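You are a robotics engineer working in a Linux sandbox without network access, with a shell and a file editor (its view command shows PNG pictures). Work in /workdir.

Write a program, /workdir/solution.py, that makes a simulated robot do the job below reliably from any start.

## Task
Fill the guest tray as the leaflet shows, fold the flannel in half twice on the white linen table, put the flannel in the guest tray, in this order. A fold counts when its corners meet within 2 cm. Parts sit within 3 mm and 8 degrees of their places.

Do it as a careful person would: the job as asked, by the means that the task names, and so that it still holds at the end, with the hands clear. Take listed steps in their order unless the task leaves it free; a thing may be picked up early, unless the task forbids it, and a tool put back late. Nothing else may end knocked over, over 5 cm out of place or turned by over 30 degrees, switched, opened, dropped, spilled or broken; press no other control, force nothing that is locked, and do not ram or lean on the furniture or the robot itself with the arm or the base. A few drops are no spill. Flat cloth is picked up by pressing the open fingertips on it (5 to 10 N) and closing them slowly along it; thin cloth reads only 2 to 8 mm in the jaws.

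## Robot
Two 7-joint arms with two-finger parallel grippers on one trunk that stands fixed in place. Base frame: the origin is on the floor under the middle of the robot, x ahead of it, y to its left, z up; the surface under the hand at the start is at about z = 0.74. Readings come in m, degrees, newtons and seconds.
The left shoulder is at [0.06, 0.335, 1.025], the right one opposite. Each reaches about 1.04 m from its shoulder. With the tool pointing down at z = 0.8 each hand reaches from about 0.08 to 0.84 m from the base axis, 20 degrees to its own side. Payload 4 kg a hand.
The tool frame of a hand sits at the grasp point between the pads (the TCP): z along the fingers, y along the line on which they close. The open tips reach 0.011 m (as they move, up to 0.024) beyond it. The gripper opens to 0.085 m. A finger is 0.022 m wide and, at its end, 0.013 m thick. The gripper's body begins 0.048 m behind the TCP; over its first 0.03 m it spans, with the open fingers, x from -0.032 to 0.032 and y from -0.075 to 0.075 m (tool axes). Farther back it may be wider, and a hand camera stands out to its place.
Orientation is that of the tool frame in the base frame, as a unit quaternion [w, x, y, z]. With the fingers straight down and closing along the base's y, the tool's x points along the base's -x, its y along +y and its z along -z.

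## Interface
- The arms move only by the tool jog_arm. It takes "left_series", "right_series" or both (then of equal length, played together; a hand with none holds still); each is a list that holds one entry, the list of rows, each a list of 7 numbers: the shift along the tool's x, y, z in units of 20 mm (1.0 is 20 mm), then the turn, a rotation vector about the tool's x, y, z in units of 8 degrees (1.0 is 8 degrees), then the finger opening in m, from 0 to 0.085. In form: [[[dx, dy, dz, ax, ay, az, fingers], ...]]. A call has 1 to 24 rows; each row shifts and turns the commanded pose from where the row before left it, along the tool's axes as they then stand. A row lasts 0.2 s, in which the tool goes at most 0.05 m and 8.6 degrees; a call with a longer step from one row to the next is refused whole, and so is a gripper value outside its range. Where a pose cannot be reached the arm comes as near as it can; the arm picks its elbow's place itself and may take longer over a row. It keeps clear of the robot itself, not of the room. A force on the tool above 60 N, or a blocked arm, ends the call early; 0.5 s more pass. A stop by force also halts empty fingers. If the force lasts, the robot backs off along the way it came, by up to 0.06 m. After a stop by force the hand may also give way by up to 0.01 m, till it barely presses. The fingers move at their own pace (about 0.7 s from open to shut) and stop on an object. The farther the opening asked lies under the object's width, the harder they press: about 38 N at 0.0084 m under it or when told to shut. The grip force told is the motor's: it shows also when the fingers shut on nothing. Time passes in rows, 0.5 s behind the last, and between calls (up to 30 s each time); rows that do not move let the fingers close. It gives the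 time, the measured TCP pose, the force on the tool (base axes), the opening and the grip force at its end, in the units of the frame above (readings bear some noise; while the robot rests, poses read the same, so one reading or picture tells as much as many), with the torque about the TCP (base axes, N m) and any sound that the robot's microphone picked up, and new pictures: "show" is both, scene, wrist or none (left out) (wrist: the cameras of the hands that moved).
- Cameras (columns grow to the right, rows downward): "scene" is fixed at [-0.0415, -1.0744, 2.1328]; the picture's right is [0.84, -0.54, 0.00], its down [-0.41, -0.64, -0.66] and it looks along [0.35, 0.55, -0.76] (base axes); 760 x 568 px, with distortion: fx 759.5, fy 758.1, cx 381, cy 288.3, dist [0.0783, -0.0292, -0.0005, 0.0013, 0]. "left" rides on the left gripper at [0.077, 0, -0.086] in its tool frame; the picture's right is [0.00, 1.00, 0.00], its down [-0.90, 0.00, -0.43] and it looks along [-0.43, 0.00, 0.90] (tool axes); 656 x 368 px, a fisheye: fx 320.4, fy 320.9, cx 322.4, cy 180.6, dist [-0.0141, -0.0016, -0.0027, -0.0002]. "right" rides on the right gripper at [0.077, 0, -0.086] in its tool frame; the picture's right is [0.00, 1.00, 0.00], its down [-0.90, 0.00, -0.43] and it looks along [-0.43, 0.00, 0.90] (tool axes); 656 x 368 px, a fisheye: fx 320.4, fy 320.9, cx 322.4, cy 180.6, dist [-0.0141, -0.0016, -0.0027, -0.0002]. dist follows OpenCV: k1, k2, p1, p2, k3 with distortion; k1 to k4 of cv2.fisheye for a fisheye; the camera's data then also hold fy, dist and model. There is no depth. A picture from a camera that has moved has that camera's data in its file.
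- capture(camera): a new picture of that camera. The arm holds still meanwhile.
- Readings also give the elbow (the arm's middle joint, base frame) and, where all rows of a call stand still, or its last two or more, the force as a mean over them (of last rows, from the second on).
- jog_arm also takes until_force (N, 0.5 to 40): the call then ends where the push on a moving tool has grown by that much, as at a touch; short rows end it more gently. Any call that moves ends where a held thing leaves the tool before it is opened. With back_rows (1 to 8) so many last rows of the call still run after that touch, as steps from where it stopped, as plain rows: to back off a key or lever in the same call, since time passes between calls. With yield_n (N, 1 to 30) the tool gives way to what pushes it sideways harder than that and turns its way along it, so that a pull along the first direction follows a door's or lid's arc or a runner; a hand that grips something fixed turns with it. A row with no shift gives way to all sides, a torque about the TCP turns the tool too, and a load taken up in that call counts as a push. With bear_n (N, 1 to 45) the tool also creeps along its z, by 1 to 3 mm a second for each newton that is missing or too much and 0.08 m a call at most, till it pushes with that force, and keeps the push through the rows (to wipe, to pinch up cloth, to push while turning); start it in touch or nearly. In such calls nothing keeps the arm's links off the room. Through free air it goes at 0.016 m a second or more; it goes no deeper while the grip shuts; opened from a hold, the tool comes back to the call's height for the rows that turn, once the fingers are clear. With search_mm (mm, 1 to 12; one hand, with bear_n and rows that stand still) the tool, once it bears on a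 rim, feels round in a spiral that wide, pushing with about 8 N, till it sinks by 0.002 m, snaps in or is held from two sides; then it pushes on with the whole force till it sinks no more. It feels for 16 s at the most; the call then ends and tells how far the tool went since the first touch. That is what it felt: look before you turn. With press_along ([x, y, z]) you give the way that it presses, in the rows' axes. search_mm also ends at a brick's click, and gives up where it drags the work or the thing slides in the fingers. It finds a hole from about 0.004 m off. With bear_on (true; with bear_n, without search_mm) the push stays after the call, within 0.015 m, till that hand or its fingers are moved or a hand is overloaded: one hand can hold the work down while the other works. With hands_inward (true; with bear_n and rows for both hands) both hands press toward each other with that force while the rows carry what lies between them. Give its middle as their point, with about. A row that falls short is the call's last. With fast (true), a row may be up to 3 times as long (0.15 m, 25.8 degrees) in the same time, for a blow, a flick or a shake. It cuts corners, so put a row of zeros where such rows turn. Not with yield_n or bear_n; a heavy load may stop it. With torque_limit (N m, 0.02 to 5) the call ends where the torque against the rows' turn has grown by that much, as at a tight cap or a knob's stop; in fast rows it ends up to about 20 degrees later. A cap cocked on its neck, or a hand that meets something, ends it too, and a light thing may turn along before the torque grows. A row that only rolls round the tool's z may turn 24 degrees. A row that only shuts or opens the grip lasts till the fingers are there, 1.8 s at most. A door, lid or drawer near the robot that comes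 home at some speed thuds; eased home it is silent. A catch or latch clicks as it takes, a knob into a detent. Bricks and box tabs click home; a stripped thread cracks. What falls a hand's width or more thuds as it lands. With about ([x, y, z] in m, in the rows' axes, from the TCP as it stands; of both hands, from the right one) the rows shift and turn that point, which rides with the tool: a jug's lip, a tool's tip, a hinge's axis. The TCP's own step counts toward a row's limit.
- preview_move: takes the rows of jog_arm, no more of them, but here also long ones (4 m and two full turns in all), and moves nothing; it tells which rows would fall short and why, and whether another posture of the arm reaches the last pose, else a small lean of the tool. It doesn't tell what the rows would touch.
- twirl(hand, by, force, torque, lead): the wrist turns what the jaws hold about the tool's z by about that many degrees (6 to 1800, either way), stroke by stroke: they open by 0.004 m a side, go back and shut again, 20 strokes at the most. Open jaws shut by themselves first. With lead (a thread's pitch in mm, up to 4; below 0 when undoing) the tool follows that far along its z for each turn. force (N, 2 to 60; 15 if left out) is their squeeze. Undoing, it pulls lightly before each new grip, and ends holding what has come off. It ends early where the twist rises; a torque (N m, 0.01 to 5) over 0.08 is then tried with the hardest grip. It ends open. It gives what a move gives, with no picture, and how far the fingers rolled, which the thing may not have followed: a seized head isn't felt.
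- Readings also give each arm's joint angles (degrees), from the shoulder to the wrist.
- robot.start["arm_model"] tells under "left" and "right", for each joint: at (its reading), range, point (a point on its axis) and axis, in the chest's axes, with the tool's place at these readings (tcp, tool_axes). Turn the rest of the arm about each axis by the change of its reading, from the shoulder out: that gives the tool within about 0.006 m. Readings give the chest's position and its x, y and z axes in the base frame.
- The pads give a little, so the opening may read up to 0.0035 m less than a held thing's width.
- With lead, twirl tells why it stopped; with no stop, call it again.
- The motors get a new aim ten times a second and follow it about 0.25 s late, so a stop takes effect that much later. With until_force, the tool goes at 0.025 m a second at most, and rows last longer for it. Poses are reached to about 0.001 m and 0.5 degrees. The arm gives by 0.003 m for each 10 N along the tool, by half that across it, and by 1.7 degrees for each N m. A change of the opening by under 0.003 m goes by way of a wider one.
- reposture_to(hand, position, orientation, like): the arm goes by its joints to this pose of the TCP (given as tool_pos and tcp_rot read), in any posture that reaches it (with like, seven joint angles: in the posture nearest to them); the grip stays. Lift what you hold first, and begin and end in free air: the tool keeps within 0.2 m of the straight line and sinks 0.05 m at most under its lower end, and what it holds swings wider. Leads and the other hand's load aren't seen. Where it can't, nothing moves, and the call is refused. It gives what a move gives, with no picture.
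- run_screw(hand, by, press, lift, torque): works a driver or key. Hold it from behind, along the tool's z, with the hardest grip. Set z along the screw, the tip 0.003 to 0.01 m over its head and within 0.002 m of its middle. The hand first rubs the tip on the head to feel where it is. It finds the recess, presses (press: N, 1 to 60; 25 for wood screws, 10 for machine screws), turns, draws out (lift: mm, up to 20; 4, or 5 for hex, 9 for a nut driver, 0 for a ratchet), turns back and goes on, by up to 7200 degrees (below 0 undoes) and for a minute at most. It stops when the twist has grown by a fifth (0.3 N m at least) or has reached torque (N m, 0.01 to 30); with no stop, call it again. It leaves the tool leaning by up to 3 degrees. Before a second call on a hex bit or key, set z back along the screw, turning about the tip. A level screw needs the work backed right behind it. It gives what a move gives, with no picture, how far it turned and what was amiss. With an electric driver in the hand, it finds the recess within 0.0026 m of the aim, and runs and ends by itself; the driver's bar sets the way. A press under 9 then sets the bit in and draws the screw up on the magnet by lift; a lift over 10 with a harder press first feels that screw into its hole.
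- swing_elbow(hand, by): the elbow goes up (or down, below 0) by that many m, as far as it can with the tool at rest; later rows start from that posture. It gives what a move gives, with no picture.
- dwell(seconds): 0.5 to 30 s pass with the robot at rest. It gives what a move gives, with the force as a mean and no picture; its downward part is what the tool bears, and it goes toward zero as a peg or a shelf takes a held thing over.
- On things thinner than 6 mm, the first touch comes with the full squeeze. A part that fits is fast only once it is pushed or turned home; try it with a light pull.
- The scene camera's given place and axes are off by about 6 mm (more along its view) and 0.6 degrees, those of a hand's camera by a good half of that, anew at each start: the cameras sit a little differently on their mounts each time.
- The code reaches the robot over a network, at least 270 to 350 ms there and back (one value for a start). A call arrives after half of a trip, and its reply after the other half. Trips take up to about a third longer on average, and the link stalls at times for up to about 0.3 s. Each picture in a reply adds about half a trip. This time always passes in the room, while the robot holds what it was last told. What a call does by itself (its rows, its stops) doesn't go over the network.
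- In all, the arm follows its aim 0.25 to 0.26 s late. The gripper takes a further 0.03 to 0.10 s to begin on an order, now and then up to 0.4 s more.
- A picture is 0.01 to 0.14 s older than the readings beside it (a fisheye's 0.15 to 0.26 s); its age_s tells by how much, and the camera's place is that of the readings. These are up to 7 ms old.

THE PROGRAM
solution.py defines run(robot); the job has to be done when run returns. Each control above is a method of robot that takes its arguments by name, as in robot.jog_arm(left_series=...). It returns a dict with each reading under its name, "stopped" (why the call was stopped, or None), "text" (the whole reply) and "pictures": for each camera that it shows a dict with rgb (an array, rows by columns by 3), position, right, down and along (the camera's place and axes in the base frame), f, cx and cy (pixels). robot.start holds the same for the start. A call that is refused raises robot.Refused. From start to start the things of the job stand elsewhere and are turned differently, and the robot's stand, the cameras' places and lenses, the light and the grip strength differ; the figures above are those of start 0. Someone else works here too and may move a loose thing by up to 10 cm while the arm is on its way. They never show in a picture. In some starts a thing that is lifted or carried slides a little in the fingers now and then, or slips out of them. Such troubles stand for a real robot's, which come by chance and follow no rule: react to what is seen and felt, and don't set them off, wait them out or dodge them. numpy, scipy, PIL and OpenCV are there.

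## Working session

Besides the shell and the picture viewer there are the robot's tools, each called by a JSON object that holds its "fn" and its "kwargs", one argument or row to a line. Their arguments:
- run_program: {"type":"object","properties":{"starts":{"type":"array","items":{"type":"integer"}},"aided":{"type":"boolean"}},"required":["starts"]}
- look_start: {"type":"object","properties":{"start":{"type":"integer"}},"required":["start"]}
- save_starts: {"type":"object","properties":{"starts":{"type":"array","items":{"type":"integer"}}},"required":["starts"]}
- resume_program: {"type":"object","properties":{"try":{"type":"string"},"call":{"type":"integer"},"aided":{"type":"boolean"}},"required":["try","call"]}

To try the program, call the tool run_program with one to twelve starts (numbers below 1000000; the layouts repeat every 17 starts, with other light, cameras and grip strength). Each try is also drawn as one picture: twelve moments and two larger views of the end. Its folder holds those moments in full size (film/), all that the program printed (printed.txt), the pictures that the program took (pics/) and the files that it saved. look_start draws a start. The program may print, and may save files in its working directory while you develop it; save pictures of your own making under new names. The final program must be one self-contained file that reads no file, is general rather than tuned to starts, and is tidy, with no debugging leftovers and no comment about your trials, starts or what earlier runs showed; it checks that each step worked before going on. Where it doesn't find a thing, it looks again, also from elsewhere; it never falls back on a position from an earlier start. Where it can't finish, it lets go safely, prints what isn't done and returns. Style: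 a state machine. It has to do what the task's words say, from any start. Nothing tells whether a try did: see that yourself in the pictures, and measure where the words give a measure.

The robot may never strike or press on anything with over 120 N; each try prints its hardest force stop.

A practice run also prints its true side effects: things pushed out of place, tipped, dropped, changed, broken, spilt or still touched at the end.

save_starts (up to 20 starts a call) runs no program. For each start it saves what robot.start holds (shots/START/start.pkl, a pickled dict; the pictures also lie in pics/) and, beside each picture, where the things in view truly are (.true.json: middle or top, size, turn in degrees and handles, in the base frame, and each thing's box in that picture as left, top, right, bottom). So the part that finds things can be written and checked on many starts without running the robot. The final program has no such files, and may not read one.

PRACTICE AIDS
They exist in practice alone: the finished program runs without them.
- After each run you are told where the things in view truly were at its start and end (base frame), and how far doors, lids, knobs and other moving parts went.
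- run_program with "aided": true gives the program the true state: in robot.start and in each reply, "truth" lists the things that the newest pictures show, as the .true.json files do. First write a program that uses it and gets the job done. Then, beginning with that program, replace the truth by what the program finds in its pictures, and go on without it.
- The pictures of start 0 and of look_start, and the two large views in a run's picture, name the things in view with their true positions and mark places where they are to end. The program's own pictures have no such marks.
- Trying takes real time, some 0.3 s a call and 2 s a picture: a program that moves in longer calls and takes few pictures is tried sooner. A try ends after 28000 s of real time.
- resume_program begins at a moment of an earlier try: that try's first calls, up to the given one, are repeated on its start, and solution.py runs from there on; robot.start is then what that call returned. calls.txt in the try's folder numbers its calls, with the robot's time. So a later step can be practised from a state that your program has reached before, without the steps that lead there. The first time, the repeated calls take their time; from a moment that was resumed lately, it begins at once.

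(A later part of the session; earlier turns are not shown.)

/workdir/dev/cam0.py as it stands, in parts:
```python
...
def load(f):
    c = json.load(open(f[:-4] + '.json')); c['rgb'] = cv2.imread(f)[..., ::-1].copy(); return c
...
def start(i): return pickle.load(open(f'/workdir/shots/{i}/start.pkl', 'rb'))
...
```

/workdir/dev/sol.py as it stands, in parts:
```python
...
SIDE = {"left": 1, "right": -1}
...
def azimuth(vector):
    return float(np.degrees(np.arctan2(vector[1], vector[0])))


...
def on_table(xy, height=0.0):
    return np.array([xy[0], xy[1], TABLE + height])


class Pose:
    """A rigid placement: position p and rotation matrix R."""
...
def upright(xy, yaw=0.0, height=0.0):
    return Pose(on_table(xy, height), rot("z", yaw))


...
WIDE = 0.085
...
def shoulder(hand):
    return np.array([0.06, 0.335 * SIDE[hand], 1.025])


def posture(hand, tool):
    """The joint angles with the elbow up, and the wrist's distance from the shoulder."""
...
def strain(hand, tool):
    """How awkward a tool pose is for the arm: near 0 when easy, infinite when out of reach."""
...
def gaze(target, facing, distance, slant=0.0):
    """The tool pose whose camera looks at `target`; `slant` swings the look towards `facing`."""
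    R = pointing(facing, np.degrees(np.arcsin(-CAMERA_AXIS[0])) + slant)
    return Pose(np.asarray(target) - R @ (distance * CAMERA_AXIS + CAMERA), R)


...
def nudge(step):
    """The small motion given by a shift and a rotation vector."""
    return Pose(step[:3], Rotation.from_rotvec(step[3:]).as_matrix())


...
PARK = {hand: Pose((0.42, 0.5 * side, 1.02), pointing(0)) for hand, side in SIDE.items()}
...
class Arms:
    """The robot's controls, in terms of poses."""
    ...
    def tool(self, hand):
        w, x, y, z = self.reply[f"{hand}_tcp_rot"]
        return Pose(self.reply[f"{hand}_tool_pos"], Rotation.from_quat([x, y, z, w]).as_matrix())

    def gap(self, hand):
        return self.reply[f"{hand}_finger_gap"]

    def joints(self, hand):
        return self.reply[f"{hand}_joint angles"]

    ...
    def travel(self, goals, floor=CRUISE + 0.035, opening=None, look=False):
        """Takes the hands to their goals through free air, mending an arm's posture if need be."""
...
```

```bash
cd /workdir; cat dev/t_plan.py; cat dev/show.py; ls runs/019_start14 runs/019_start14/pics | head -60; cat shots/0/pics/000_scene.true.json | head -c 2500
```

```text
import sys,time; sys.path.insert(0,'/workdir/dev')
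from cam0 import truth
from sol import *
NAMES={'green bottle':'small lotion bottle','blue bottle':'small conditioner bottle','orange bottle':'small shampoo bottle','jar':'cotton pad jar','lid':'jar lid','tumbler':'rinsing tumbler','dish':'guest soap dish','soap':'guest soap'}
def d(c): 
    if c is None: return '-'
    return '%s %.1f t%.0f w%.0f(%.0f,%.0f)'%(c.hand[0],c.price,180-c.pick.lean,c.grip.width*1000,c.grip.xy[0]*1000,c.grip.xy[1]*1000)
if __name__=='__main__':
  for i in (map(int,sys.argv[1:]) if sys.argv[1:] else range(17)):
    T=truth(i); t=T['guest tray']; tray=upright(t['centre'],t['yaw']+90); xe=T['white linen table_top']['top'][0]-.35
    steps=leaflet_steps(); parts=[p for s in steps for p in s]
    for p in parts: p.pose=upright(T[NAMES[p.name]]['centre'],T[NAMES[p.name]]['yaw'])
    order=sorted(steps[0],key=lambda p:-np.linalg.norm(tray(p.seat)[:2]-shoulder('right')[:2]))+parts[3:]
    t0=time.time(); out=[]
    for p in order:
        cl=Clutter(xe)
        for o,pr in TRAY_PRISMS: cl.add(tray*Pose(o),[pr],.008 if not pr.wall else .002)
        cl.add(upright(T['flannel']['centre']),[cylinder(.11,.06)])
        for q in parts:
            if q is not p: cl.add(q.pose,q.prisms,.008 if (p.name,q.name) in(('lid','jar'),('soap','dish')) else 0)
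        seats=[tray*Pose(p.seat,rot('z',a)) for a in ((90,-90) if p.oblong else (0,))]
        c=plan_carry('right',p,p.pose,seats,cl); s=p.name[:4]+': '+d(c)
        if c is None or c.price>3:
            st=tray*Pose(COMPARTMENT,rot('z',90))
            a=plan_carry('right',p,p.pose,[st,st*Pose(R=rot('z',180))],cl)
            s+='  [stage %s, %s / %s]'%(d(a),d(plan_carry('right',p,st,seats,cl)),d(plan_carry('left',p,st,seats,cl)))
        out.append(s); p.pose=seats[0]
    print(i,'%.1fs'%(time.time()-t0),' | '.join(out))
import sys,glob,cv2,numpy as np
# show.py run out ncols scale pattern...
d=sorted(glob.glob('/workdir/runs/%s*'%sys.argv[1]))[-1]
n=int(sys.argv[3]); sc=float(sys.argv[4]); fs=[]
for p in sys.argv[5:]: fs+=sorted(glob.glob(d+'/'+(p if '/' in p else 'pics/'+p)+'.png')+glob.glob(d+'/'+(p if '/' in p else 'pics/'+p)+'.jpg'))
ims=[cv2.imread(f) for f in fs]
H=max(i.shape[0] for i in ims);W=max(i.shape[1] for i in ims)
out=[]
for f,i in zip(fs,ims):
    o=np.zeros((H,W,3),np.uint8); o[:i.shape[0],:i.shape[1]]=np.clip(i*min(2.5,210/max(1,np.percentile(i,95))),0,255)
    o=cv2.resize(o,None,fx=sc,fy=sc,interpolation=cv2.INTER_AREA if sc<1 else cv2.INTER_CUBIC)
    cv2.putText(o,f.split('/')[-1][:-4],(3,14),0,.5,(0,0,255),1); out.append(o)
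out+=[np.zeros_like(out[0])]*(-len(out)%n)
cv2.imwrite('/workdir/tmp/%s.png'%sys.argv[2],np.vstack([np.hstack(out[i:i+n]) for i in range(0,len(out),n)]))
print(len(fs),'pictures')
runs/019_start14:
calls.txt
film
film.png
pics
printed.txt
solution.py

runs/019_start14/pics:
000_left.json
000_left.png
000_right.json
000_right.png
000_scene.json
000_scene.png
002_right.json
002_right.png
005_right.json
005_right.png
008_right.json
008_right.png
010_right.json
010_right.png
013_right.json
013_right.png
015_right.json
015_right.png
018_right.json
018_right.png
020_right.json
020_right.png
023_right.json
023_right.png
025_right.json
025_right.png
028_right.json
028_right.png
031_right.json
031_right.png
033_right.json
033_right.png
{"time_s": 0.0, "things": [{"name": "guest tray", "centre": [0.603, -0.04, 0.754], "size": [0.2, 0.36, 0.028], "yaw": -71.0, "tilt": 0, "foot_top_z": [0.74, 0.768], "box": [329, 229, 453, 350]}, {"name": "guest soap dish", "centre": [0.428, -0.256, 0.753], "size": [0.086, 0.056, 0.026], "yaw": -95.0, "tilt": 0, "foot_top_z": [0.74, 0.766], "box": [342, 355, 380, 398]}, {"name": "guest soap", "centre": [0.385, -0.364, 0.751], "size": [0.056, 0.036, 0.022], "yaw": -47.0, "tilt": 0, "foot_top_z": [0.74, 0.762], "box": [356, 412, 385, 434]}, {"name": "rinsing tumbler", "centre": [0.707, -0.283, 0.783], "size": [0.057, 0.056, 0.085], "yaw": -47.0, "tilt": 0, "foot_top_z": [0.74, 0.825], "box": [459, 301, 487, 342]}, {"name": "cotton pad jar", "centre": [0.825, -0.258, 0.763], "size": [0.048, 0.048, 0.046], "yaw": 97.0, "tilt": 0, "foot_top_z": [0.74, 0.786], "box": [494, 286, 517, 314]}, {"name": "jar lid", "centre": [0.529, -0.511, 0.755], "size": [0.05, 0.05, 0.03], "yaw": -13.0, "tilt": 0, "foot_top_z": [0.74, 0.77], "box": [456, 431, 481, 455]}, {"name":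 "small shampoo bottle", "centre": [0.563, -0.401, 0.78], "size": [0.028, 0.028, 0.08], "yaw": -155.0, "tilt": 0, "foot_top_z": [0.74, 0.82], "box": [443, 375, 459, 405]}, {"name": "small conditioner bottle", "centre": [0.699, -0.464, 0.78], "size": [0.028, 0.028, 0.08], "yaw": 71.0, "tilt": 0, "foot_top_z": [0.74, 0.82], "box": [512, 368, 529, 398]}, {"name": "small lotion bottle", "centre": [0.456, -0.4, 0.78], "size": [0.028, 0.028, 0.08], "yaw": 4.0, "tilt": 0, "foot_top_z": [0.74, 0.82], "box": [401, 398, 416, 428]}, {"name": "flannel", "centre": [0.632, 0.219, 0.758], "corners": [[0.527, 0.318, 0.76], [0.559, 0.087, 0.743], [0.753, 0.196, 0.749], [0.641, 0.295, 0.769]], "top_z": 0.796, "box": [280, 188, 347, 260]}, {"name": "white linen table", "top": [0.685, 0.05, 0.74], "size": [1.38, 0.7], "yaw": 90.0}, {"name": "guest tray", "top": [0.527, -0.065, 0.746], "size": [0.188, 0.186], "yaw": -71.0}, {"name": "guest tray leaflet", "centre": [0.929, 0.05, 0.873], "size": [0.42, 0.193, 0.265], "yaw": -90.0, "tilt": 0, "foot_top_z": [0.74, 1.005], "box": [402, 81, 549, 279]}]}
```

View /workdir/start0/pics/000_scene.png

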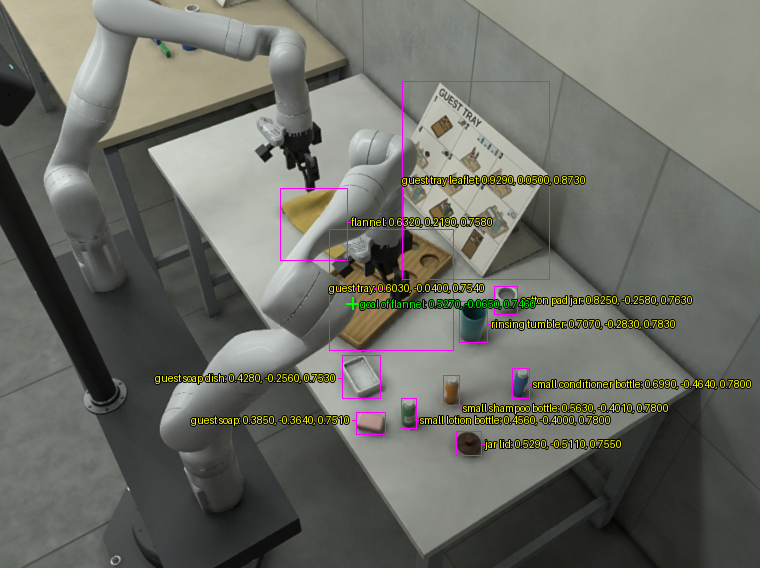

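```bash
cd /workdir; cat > dev/x_survey.py <<'EOF'


import pickle
def run(robot):
    arms = Arms(robot); log = []
    t = [t for t in robot.start['truth'] if t['name'] == 'guest tray' and 'centre' in t][0]
    tray = upright(t['centre'], t['yaw'] + 90)
    def note(tag, hands):
        for h in hands:
            log.append(dict(tag=tag, hand=h, pic=arms.reply['pictures'][h], p=arms.tool(h).p, R=arms.tool(h).R, gap=arms.gap(h)))
            print(tag, h, round(arms.reply['t'], 1), np.round(arms.joints(h)), np.round(posture(h, arms.tool(h))[0]))
    note('start', ['left', 'right'])
    def go(tag, **goals):
        try:
            arms.travel(goals, look=True, opening=WIDE); note(tag, goals)
        except Setback as e: print(tag, 'SETBACK', e)
    go('s1', right=gaze(on_table((.62, -.16)), 90, .42), left=gaze(on_table((.62, .26)), -90, .45))
    go('s2', right=gaze(on_table((.62, -.42)), 90, .45, -5), left=gaze(on_table((.56, .15)), 0, .42))
    go('s3', right=gaze(on_table((.56, -.38)), 0, .45))
    for hand in ('left', 'right'):
        radial = azimuth(tray.p - shoulder(hand))
        for k, a in enumerate((-70 * SIDE[hand], 70 * SIDE[hand]) if hand == 'left' else (-70, 70)):
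            g = gaze(tray((.03, 0, .02)), radial + a, .26)
            print(strain(hand, g))
            go('tray%d' % k, **{hand: g})
        if hand == 'left': arms.travel({hand: PARK[hand]})
    pickle.dump(log, open('views.pkl', 'wb'))
EOF
cat > dev/build.sh <<'EOF'
cd /workdir && cat dev/p[1-9]_*.py > dev/sol.py && cat dev/sol.py $1 > solution.py
EOF
sh dev/build.sh dev/x_survey.py; python -c "
import sys; sys.path.insert(0,'dev')
from sol import *
for h,g in (('right',gaze(on_table((.62, -.16)), 90, .42)),('left',gaze(on_table((.62, .26)), -90, .45)),('right',gaze(on_table((.62, -.42)), 90, .45, -5)),('left',gaze(on_table((.56, .15)), 0, .42)),('right',gaze(on_table((.56, -.38)), 0, .45)),('right',gaze(on_table((.7, .1)), 100, .26))): print(h,g.p.round(3),strain(h,g),posture(h,g)[0].round())
"
```

```text
right [ 0.62  -0.193  1.049] 0.08464973867113426 [  1.  36.   0.  61. -26.  84.  92.]
left [0.62  0.293 1.079] 0.09704831110876047 [ -9.  37.   0.  53. -25.  94.  99.]
right [ 0.62  -0.423  1.081] 0.3662060072655427 [-19.  42.   0.  42. -20. 102. 106.]
left [0.527 0.15  1.049] 0.014016777117075566 [ 29.  12.   0.  98.  16.  48. -37.]
right [ 0.527 -0.38   1.079] 0.0009592112435756429 [ -8.   5.   0. 101.  -4.  49.  10.]
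right [0.706 0.068 0.889] inf [ 22.  79.   0.   0. -25.  95.  74.]
```

{"fn": "run_program", "kwargs": {
  "starts": [0,2,13],
  "aided": true
}}

```text
start 0: the program crashed; ended at 0 s after 0 calls; force stops 0; side effects: none; picture: runs/020_start0/film.png
truly, at the start (base frame, m): guest tray middle [0.603, -0.04, 0.754], turned -71.0 degrees; guest soap dish middle [0.428, -0.256, 0.753], turned -95.0 degrees; guest soap middle [0.385, -0.364, 0.751], turned -47.0 degrees; rinsing tumbler middle [0.707, -0.283, 0.783], turned -47.0 degrees; cotton pad jar middle [0.825, -0.258, 0.763], turned 97.0 degrees; jar lid middle [0.529, -0.511, 0.755], turned -13.0 degrees; small shampoo bottle middle [0.563, -0.401, 0.78], turned -155.0 degrees; small conditioner bottle middle [0.699, -0.464, 0.78], turned 71.0 degrees; small lotion bottle middle [0.456, -0.4, 0.78], turned 4.0 degrees; flannel middle [0.632, 0.219, 0.758]; white linen table top [0.685, 0.05, 0.74], turned 90.0 degrees; guest tray top [0.527, -0.065, 0.746], turned -71.0 degrees; guest tray leaflet middle [0.929, 0.05, 0.873], turned -90.0 degrees
truly, at the end (base frame, m): guest tray middle [0.603, -0.04, 0.754], turned -71.0 degrees; guest soap dish middle [0.428, -0.256, 0.753], turned -95.0 degrees; guest soap middle [0.385, -0.364, 0.751], turned -47.0 degrees; rinsing tumbler middle [0.707, -0.283, 0.783], turned -47.0 degrees; cotton pad jar middle [0.825, -0.258, 0.763], turned 97.0 degrees; jar lid middle [0.529, -0.511, 0.755], turned -13.0 degrees; small shampoo bottle middle [0.563, -0.401, 0.78], turned -155.0 degrees; small conditioner bottle middle [0.699, -0.464, 0.78], turned 71.0 degrees; small lotion bottle middle [0.456, -0.4, 0.78], turned 4.0 degrees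; flannel middle [0.632, 0.219, 0.758]; white linen table top [0.685, 0.05, 0.74], turned 90.0 degrees; guest tray top [0.527, -0.065, 0.746], turned -71.0 degrees; guest tray leaflet middle [0.929, 0.05, 0.873], turned -90.0 degrees
start left 0.0 [  3.  31. -29.  81.  15.  72. 147.] [ 21.  28.   0.  81.   0.  71. 159.]
start right 0.0 [-43.  33. -82.  86.  33.  89. 141.] [  6.  13.   0.  88.   0.  79. 174.]
Traceback (most recent call last):
  File "solution.py", line 615, in run
    go('s1', right=gaze(on_table((.62, -.16)), 90, .42), left=gaze(on_table((.62, .26)), -90, .45))
    ~~^^^^^^^^^^^^^^^^^^^^^^^^^^^^^^^^^^^^^^^^^^^^^^^^^^^^^^^^^^^^^^^^^^^^^^^^^^^^^^^^^^^^^^^^^^^^^
  File "solution.py", line 613, in go
    arms.travel(goals, look=True, opening=WIDE); note(tag, goals)
    ~~~~~~~~~~~^^^^^^^^^^^^^^^^^^^^^^^^^^^^^^^^
  File "solution.py", line 571, in travel
    ways = {hand: self.way_to(hand, goal, floor) for hand, goal in goals.items()}
                  ~~~~~~~~~~~^^^^^^^^^^^^^^^^^^^
  File "solution.py", line 567, in way_to
    return [high[0]] * (floor > start.p[2]) + way + [goal] * (floor > goal.p[2])
           ~~~~~~~~~~^~~~~~~~~~~~~~~~~~~~~~
TypeError: can't multiply sequence by non-int of type 'numpy.bool'

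start 2: the program crashed; ended at 0 s after 0 calls; force stops 0; side effects: none; picture: runs/020_start2/film.png
truly, at the start (base frame, m): guest tray middle [0.564, -0.002, 0.754], turned 85.0 degrees; guest soap dish middle [0.614, -0.218, 0.753], turned 42.0 degrees; guest soap middle [0.561, -0.343, 0.751], turned 40.0 degrees; rinsing tumbler middle [0.478, -0.193, 0.783], turned -141.0 degrees; cotton pad jar middle [0.439, -0.388, 0.763], turned -78.0 degrees; jar lid middle [0.643, -0.324, 0.755], turned -17.0 degrees; small shampoo bottle middle [0.715, -0.203, 0.78], turned -87.0 degrees; small conditioner bottle middle [0.463, -0.317, 0.78], turned -45.0 degrees; small lotion bottle middle [0.772, -0.249, 0.78], turned -142.0 degrees; flannel middle [0.557, 0.397, 0.754]; white linen table top [0.685, 0.15, 0.74], turned 90.0 degrees; guest tray top [0.645, -0.008, 0.746], turned 85.0 degrees; guest tray leaflet middle [0.892, 0.073, 0.873], turned -90.0 degrees
truly, at the end (base frame, m): guest tray middle [0.564, -0.002, 0.754], turned 85.0 degrees; guest soap dish middle [0.614, -0.218, 0.753], turned 42.0 degrees; guest soap middle [0.561, -0.343, 0.751], turned 40.0 degrees; rinsing tumbler middle [0.478, -0.193, 0.783], turned -141.0 degrees; cotton pad jar middle [0.439, -0.388, 0.763], turned -78.0 degrees; jar lid middle [0.643, -0.324, 0.755], turned -17.0 degrees; small shampoo bottle middle [0.715, -0.203, 0.78], turned -87.0 degrees; small conditioner bottle middle [0.463, -0.317, 0.78], turned -45.0 degrees; small lotion bottle middle [0.772, -0.249, 0.78], turned -142.0 degrees; flannel middle [0.557, 0.397, 0.754]; white linen table top [0.685, 0.15, 0.74], turned 90.0 degrees; guest tray top [0.645, -0.008, 0.746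], turned 85.0 degrees; guest tray leaflet middle [0.892, 0.073, 0.873], turned -90.0 degrees
start left 0.0 [-14.  30. -47.  84.  22.  75. 145.] [ 16.  23.   0.  85.   0.  72. 164.]
start right 0.0 [-34.  36. -78.  87.  36.  85. 136.] [ 11.  17.   0.  88.   0.  75. 169.]
Traceback (most recent call last):
  File "solution.py", line 615, in run
    go('s1', right=gaze(on_table((.62, -.16)), 90, .42), left=gaze(on_table((.62, .26)), -90, .45))
    ~~^^^^^^^^^^^^^^^^^^^^^^^^^^^^^^^^^^^^^^^^^^^^^^^^^^^^^^^^^^^^^^^^^^^^^^^^^^^^^^^^^^^^^^^^^^^^^
  File "solution.py", line 613, in go
    arms.travel(goals, look=True, opening=WIDE); note(tag, goals)
    ~~~~~~~~~~~^^^^^^^^^^^^^^^^^^^^^^^^^^^^^^^^
  File "solution.py", line 571, in travel
    ways = {hand: self.way_to(hand, goal, floor) for hand, goal in goals.items()}
                  ~~~~~~~~~~~^^^^^^^^^^^^^^^^^^^
  File "solution.py", line 567, in way_to
    return [high[0]] * (floor > start.p[2]) + way + [goal] * (floor > goal.p[2])
           ~~~~~~~~~~^~~~~~~~~~~~~~~~~~~~~~
TypeError: can't multiply sequence by non-int of type 'numpy.bool'

start 13: the program crashed; ended at 0 s after 0 calls; force stops 0; side effects: none; picture: runs/020_start13/film.png
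truly, at the start (base frame, m): guest tray middle [0.595, 0.039, 0.754], turned -84.0 degrees; guest soap dish middle [0.552, -0.154, 0.753], turned 25.0 degrees; guest soap middle [0.481, -0.246, 0.751], turned 5.0 degrees; rinsing tumbler middle [0.667, -0.292, 0.783], turned 176.0 degrees; cotton pad jar middle [0.803, -0.337, 0.763], turned 59.0 degrees; jar lid middle [0.664, -0.151, 0.755], turned 85.0 degrees; small shampoo bottle middle [0.439, -0.484, 0.78], turned 57.0 degrees; small conditioner bottle middle [0.606, -0.287, 0.78], turned 85.0 degrees; small lotion bottle middle [0.549, -0.437, 0.78], turned 151.0 degrees; flannel middle [0.57, 0.368, 0.759]; white linen table top [0.685, 0.1, 0.74], turned 90.0 degrees; guest tray top [0.514, 0.03, 0.746], turned -84.0 degrees; guest tray leaflet middle [0.919, 0.167, 0.873], turned -91.0 degrees
truly, at the end (base frame, m): guest tray middle [0.595, 0.039, 0.754], turned -84.0 degrees; guest soap dish middle [0.552, -0.154, 0.753], turned 25.0 degrees; guest soap middle [0.481, -0.246, 0.751], turned 5.0 degrees; rinsing tumbler middle [0.667, -0.292, 0.783], turned 176.0 degrees; cotton pad jar middle [0.803, -0.337, 0.763], turned 59.0 degrees; jar lid middle [0.664, -0.151, 0.755], turned 85.0 degrees; small shampoo bottle middle [0.439, -0.484, 0.78], turned 57.0 degrees; small conditioner bottle middle [0.606, -0.287, 0.78], turned 85.0 degrees; small lotion bottle middle [0.549, -0.437, 0.78], turned 151.0 degrees; flannel middle [0.57, 0.368, 0.759]; white linen table top [0.685, 0.1, 0.74], turned 90.0 degrees; guest tray top [0.514, 0.03, 0.746], turned -84.0 degrees; guest tray leaflet middle [0.919, 0.167, 0.873], turned -91.0 degrees
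start left 0.0 [  6.  33. -30.  76.  16.  75. 144.] [ 24.  30.   0.  76.   0.  74. 156.]
start right 0.0 [-40.  33. -80.  85.  32.  89. 142.] [  8.  14.   0.  86.   0.  80. 172.]
Traceback (most recent call last):
  File "solution.py", line 615, in run
    go('s1', right=gaze(on_table((.62, -.16)), 90, .42), left=gaze(on_table((.62, .26)), -90, .45))
    ~~^^^^^^^^^^^^^^^^^^^^^^^^^^^^^^^^^^^^^^^^^^^^^^^^^^^^^^^^^^^^^^^^^^^^^^^^^^^^^^^^^^^^^^^^^^^^^
  File "solution.py", line 613, in go
    arms.travel(goals, look=True, opening=WIDE); note(tag, goals)
    ~~~~~~~~~~~^^^^^^^^^^^^^^^^^^^^^^^^^^^^^^^^
  File "solution.py", line 571, in travel
    ways = {hand: self.way_to(hand, goal, floor) for hand, goal in goals.items()}
                  ~~~~~~~~~~~^^^^^^^^^^^^^^^^^^^
  File "solution.py", line 567, in way_to
    return [high[0]] * (floor > start.p[2]) + way + [goal] * (floor > goal.p[2])
           ~~~~~~~~~~^~~~~~~~~~~~~~~~~~~~~~
TypeError: can't multiply sequence by non-int of type 'numpy.bool'
```

```bash
cd /workdir; python - <<'EOF'
s=open('dev/p6_motion.py').read()
s=s.replace("return [high[0]] * (floor > start.p[2]) + way + [goal] * (floor > goal.p[2])","return high[:1] * bool(floor > start.p[2]) + way + [goal] * bool(floor > goal.p[2])")
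open('dev/p6_motion.py','w').write(s)
s=open('dev/x_survey.py').read()
s=s.replace("""            g = gaze(tray((.03, 0, .02)), radial + a, .26)
""","""            g = min((gaze(tray((.03, 0, .02)), radial + a + da, .28, sl) for da in (-15, 0, 15) for sl in (-10, 0, 10, 20)), key=lambda g: strain(hand, g) + .02 * abs(180 - g.lean - 25))
""")
open('dev/x_survey.py','w').write(s)
EOF
cat > dev/mock.py <<'EOF'
import sys; sys.path.insert(0,'/workdir/dev')
import numpy as np, copy, runpy, json
from cam0 import start
from sol import *
class Mock:
    class Refused(Exception): pass
    def __init__(s,i):
        s.start=start(i); s.r=copy.deepcopy(s.start)
        s.start['truth']=json.load(open(f'/workdir/shots/{i}/pics/000_scene.true.json'))['things']
    def jog_arm(s,**k):
        r=s.r=copy.deepcopy(s.r); r['stopped']=None
        for h in SIDE:
            if h+'_series' in k:
                w,x,y,z=r[h+'_tcp_rot']; P=Pose(r[h+'_tool_pos'],Rotation.from_quat([x,y,z,w]).as_matrix())
                rows=k[h+'_series'][0]; assert 1<=len(rows)<=24
                for row in rows:
                    assert np.linalg.norm(row[:3])<=2.5 and np.linalg.norm(row[3:6])<=1.075 and 0<=row[6]<=.085,row
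                    P=P*nudge(np.r_[np.array(row[:3])*.02,np.radians(np.array(row[3:6])*8)])
                x,y,z,w=Rotation.from_matrix(P.R).as_quat(); r[h+'_tcp_rot']=[w,x,y,z]; r[h+'_tool_pos']=P.p; r[h+'_joint angles']=posture(h,P)[0]; r[h+'_finger_gap']=row[6]
        r['t']+=.2*len(rows)+.9
        return r
if __name__=='__main__':
    import os; os.chdir('/workdir/tmp'); runpy.run_path('/workdir/solution.py')['run'](Mock(int(sys.argv[1])))
EOF
sh dev/build.sh dev/x_survey.py; python dev/mock.py 0;  python dev/mock.py 2
```

```text
start left 0.0 [  3.  31. -29.  81.  15.  72. 147.] [ 21.  28.   0.  81.   0.  71. 159.]
start right 0.0 [-43.  33. -82.  86.  33.  89. 141.] [  6.  13.   0.  88.   0.  79. 174.]
s1 right 4.5 [  1.  36.   0.  61. -26.  84.  92.] [  1.  36.   0.  61. -26.  84.  92.]
s1 left 4.5 [ -9.  37.   0.  53. -25.  94.  99.] [ -9.  37.   0.  53. -25.  94.  99.]
s2 right 8.4 [-19.  42.   0.  42. -20. 102. 106.] [-19.  42.   0.  42. -20. 102. 106.]
s2 left 8.4 [ 29.  12.   0.  98.  16.  48. -37.] [ 29.  12.   0.  98.  16.  48. -37.]
s3 right 12.3 [ -8.   5.   0. 101.  -4.  49.  10.] [ -8.   5.   0. 101.  -4.  49.  10.]
0.0651822386023361
tray0 left 16.2 [ 19.  47.   0.  62. -27.  64.  81.] [ 19.  47.   0.  62. -27.  64.  81.]
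0.05973693895883933
tray1 left 20.9 [ 45.  45.   0.  65.  27.  61. -77.] [ 45.  45.   0.  65.  27.  61. -77.]
0.06635622246370465
tray0 right 28.7 [ 42.  42.   0.  72.  28.  59. -81.] [ 42.  42.   0.  72.  28.  59. -81.]
0.0675767342627387
tray1 right 33.4 [ 14.  42.   0.  72. -28.  60.  82.] [ 14.  42.   0.  72. -28.  60.  82.]
start left 0.0 [-14.  30. -47.  84.  22.  75. 145.] [ 16.  23.   0.  85.   0.  72. 164.]
start right 0.0 [-34.  36. -78.  87.  36.  85. 136.] [ 11.  17.   0.  88.   0.  75. 169.]
s1 right 3.9 [  1.  36.   0.  61. -26.  84.  92.] [  1.  36.   0.  61. -26.  84.  92.]
s1 left 3.9 [ -9.  37.   0.  53. -25.  94.  99.] [ -9.  37.   0.  53. -25.  94.  99.]
s2 right 7.8 [-19.  42.   0.  42. -20. 102. 106.] [-19.  42.   0.  42. -20. 102. 106.]
s2 left 7.8 [ 29.  12.   0.  98.  16.  48. -37.] [ 29.  12.   0.  98.  16.  48. -37.]
s3 right 11.7 [ -8.   5.   0. 101.  -4.  49.  10.] [ -8.   5.   0. 101.  -4.  49.  10.]
0.07513219476739257
tray0 left 15.6 [ 20.  34.   0.  88. -30.  52.  87.] [ 20.  34.   0.  88. -30.  52.  87.]
0.07933743786812779
tray1 left 20.3 [ 51.  35.   0.  87.  30.  55. -89.] [ 51.  35.   0.  87.  30.  55. -89.]
0.07983037934616244
tray0 right 28.1 [ 51.  35.   0.  86.  30.  55. -89.] [ 51.  35.   0.  86.  30.  55. -89.]
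0.07440498112473527
tray1 right 32.8 [ 20.  34.   0.  88. -30.  52.  86.] [ 20.  34.   0.  88. -30.  52.  86.]
```

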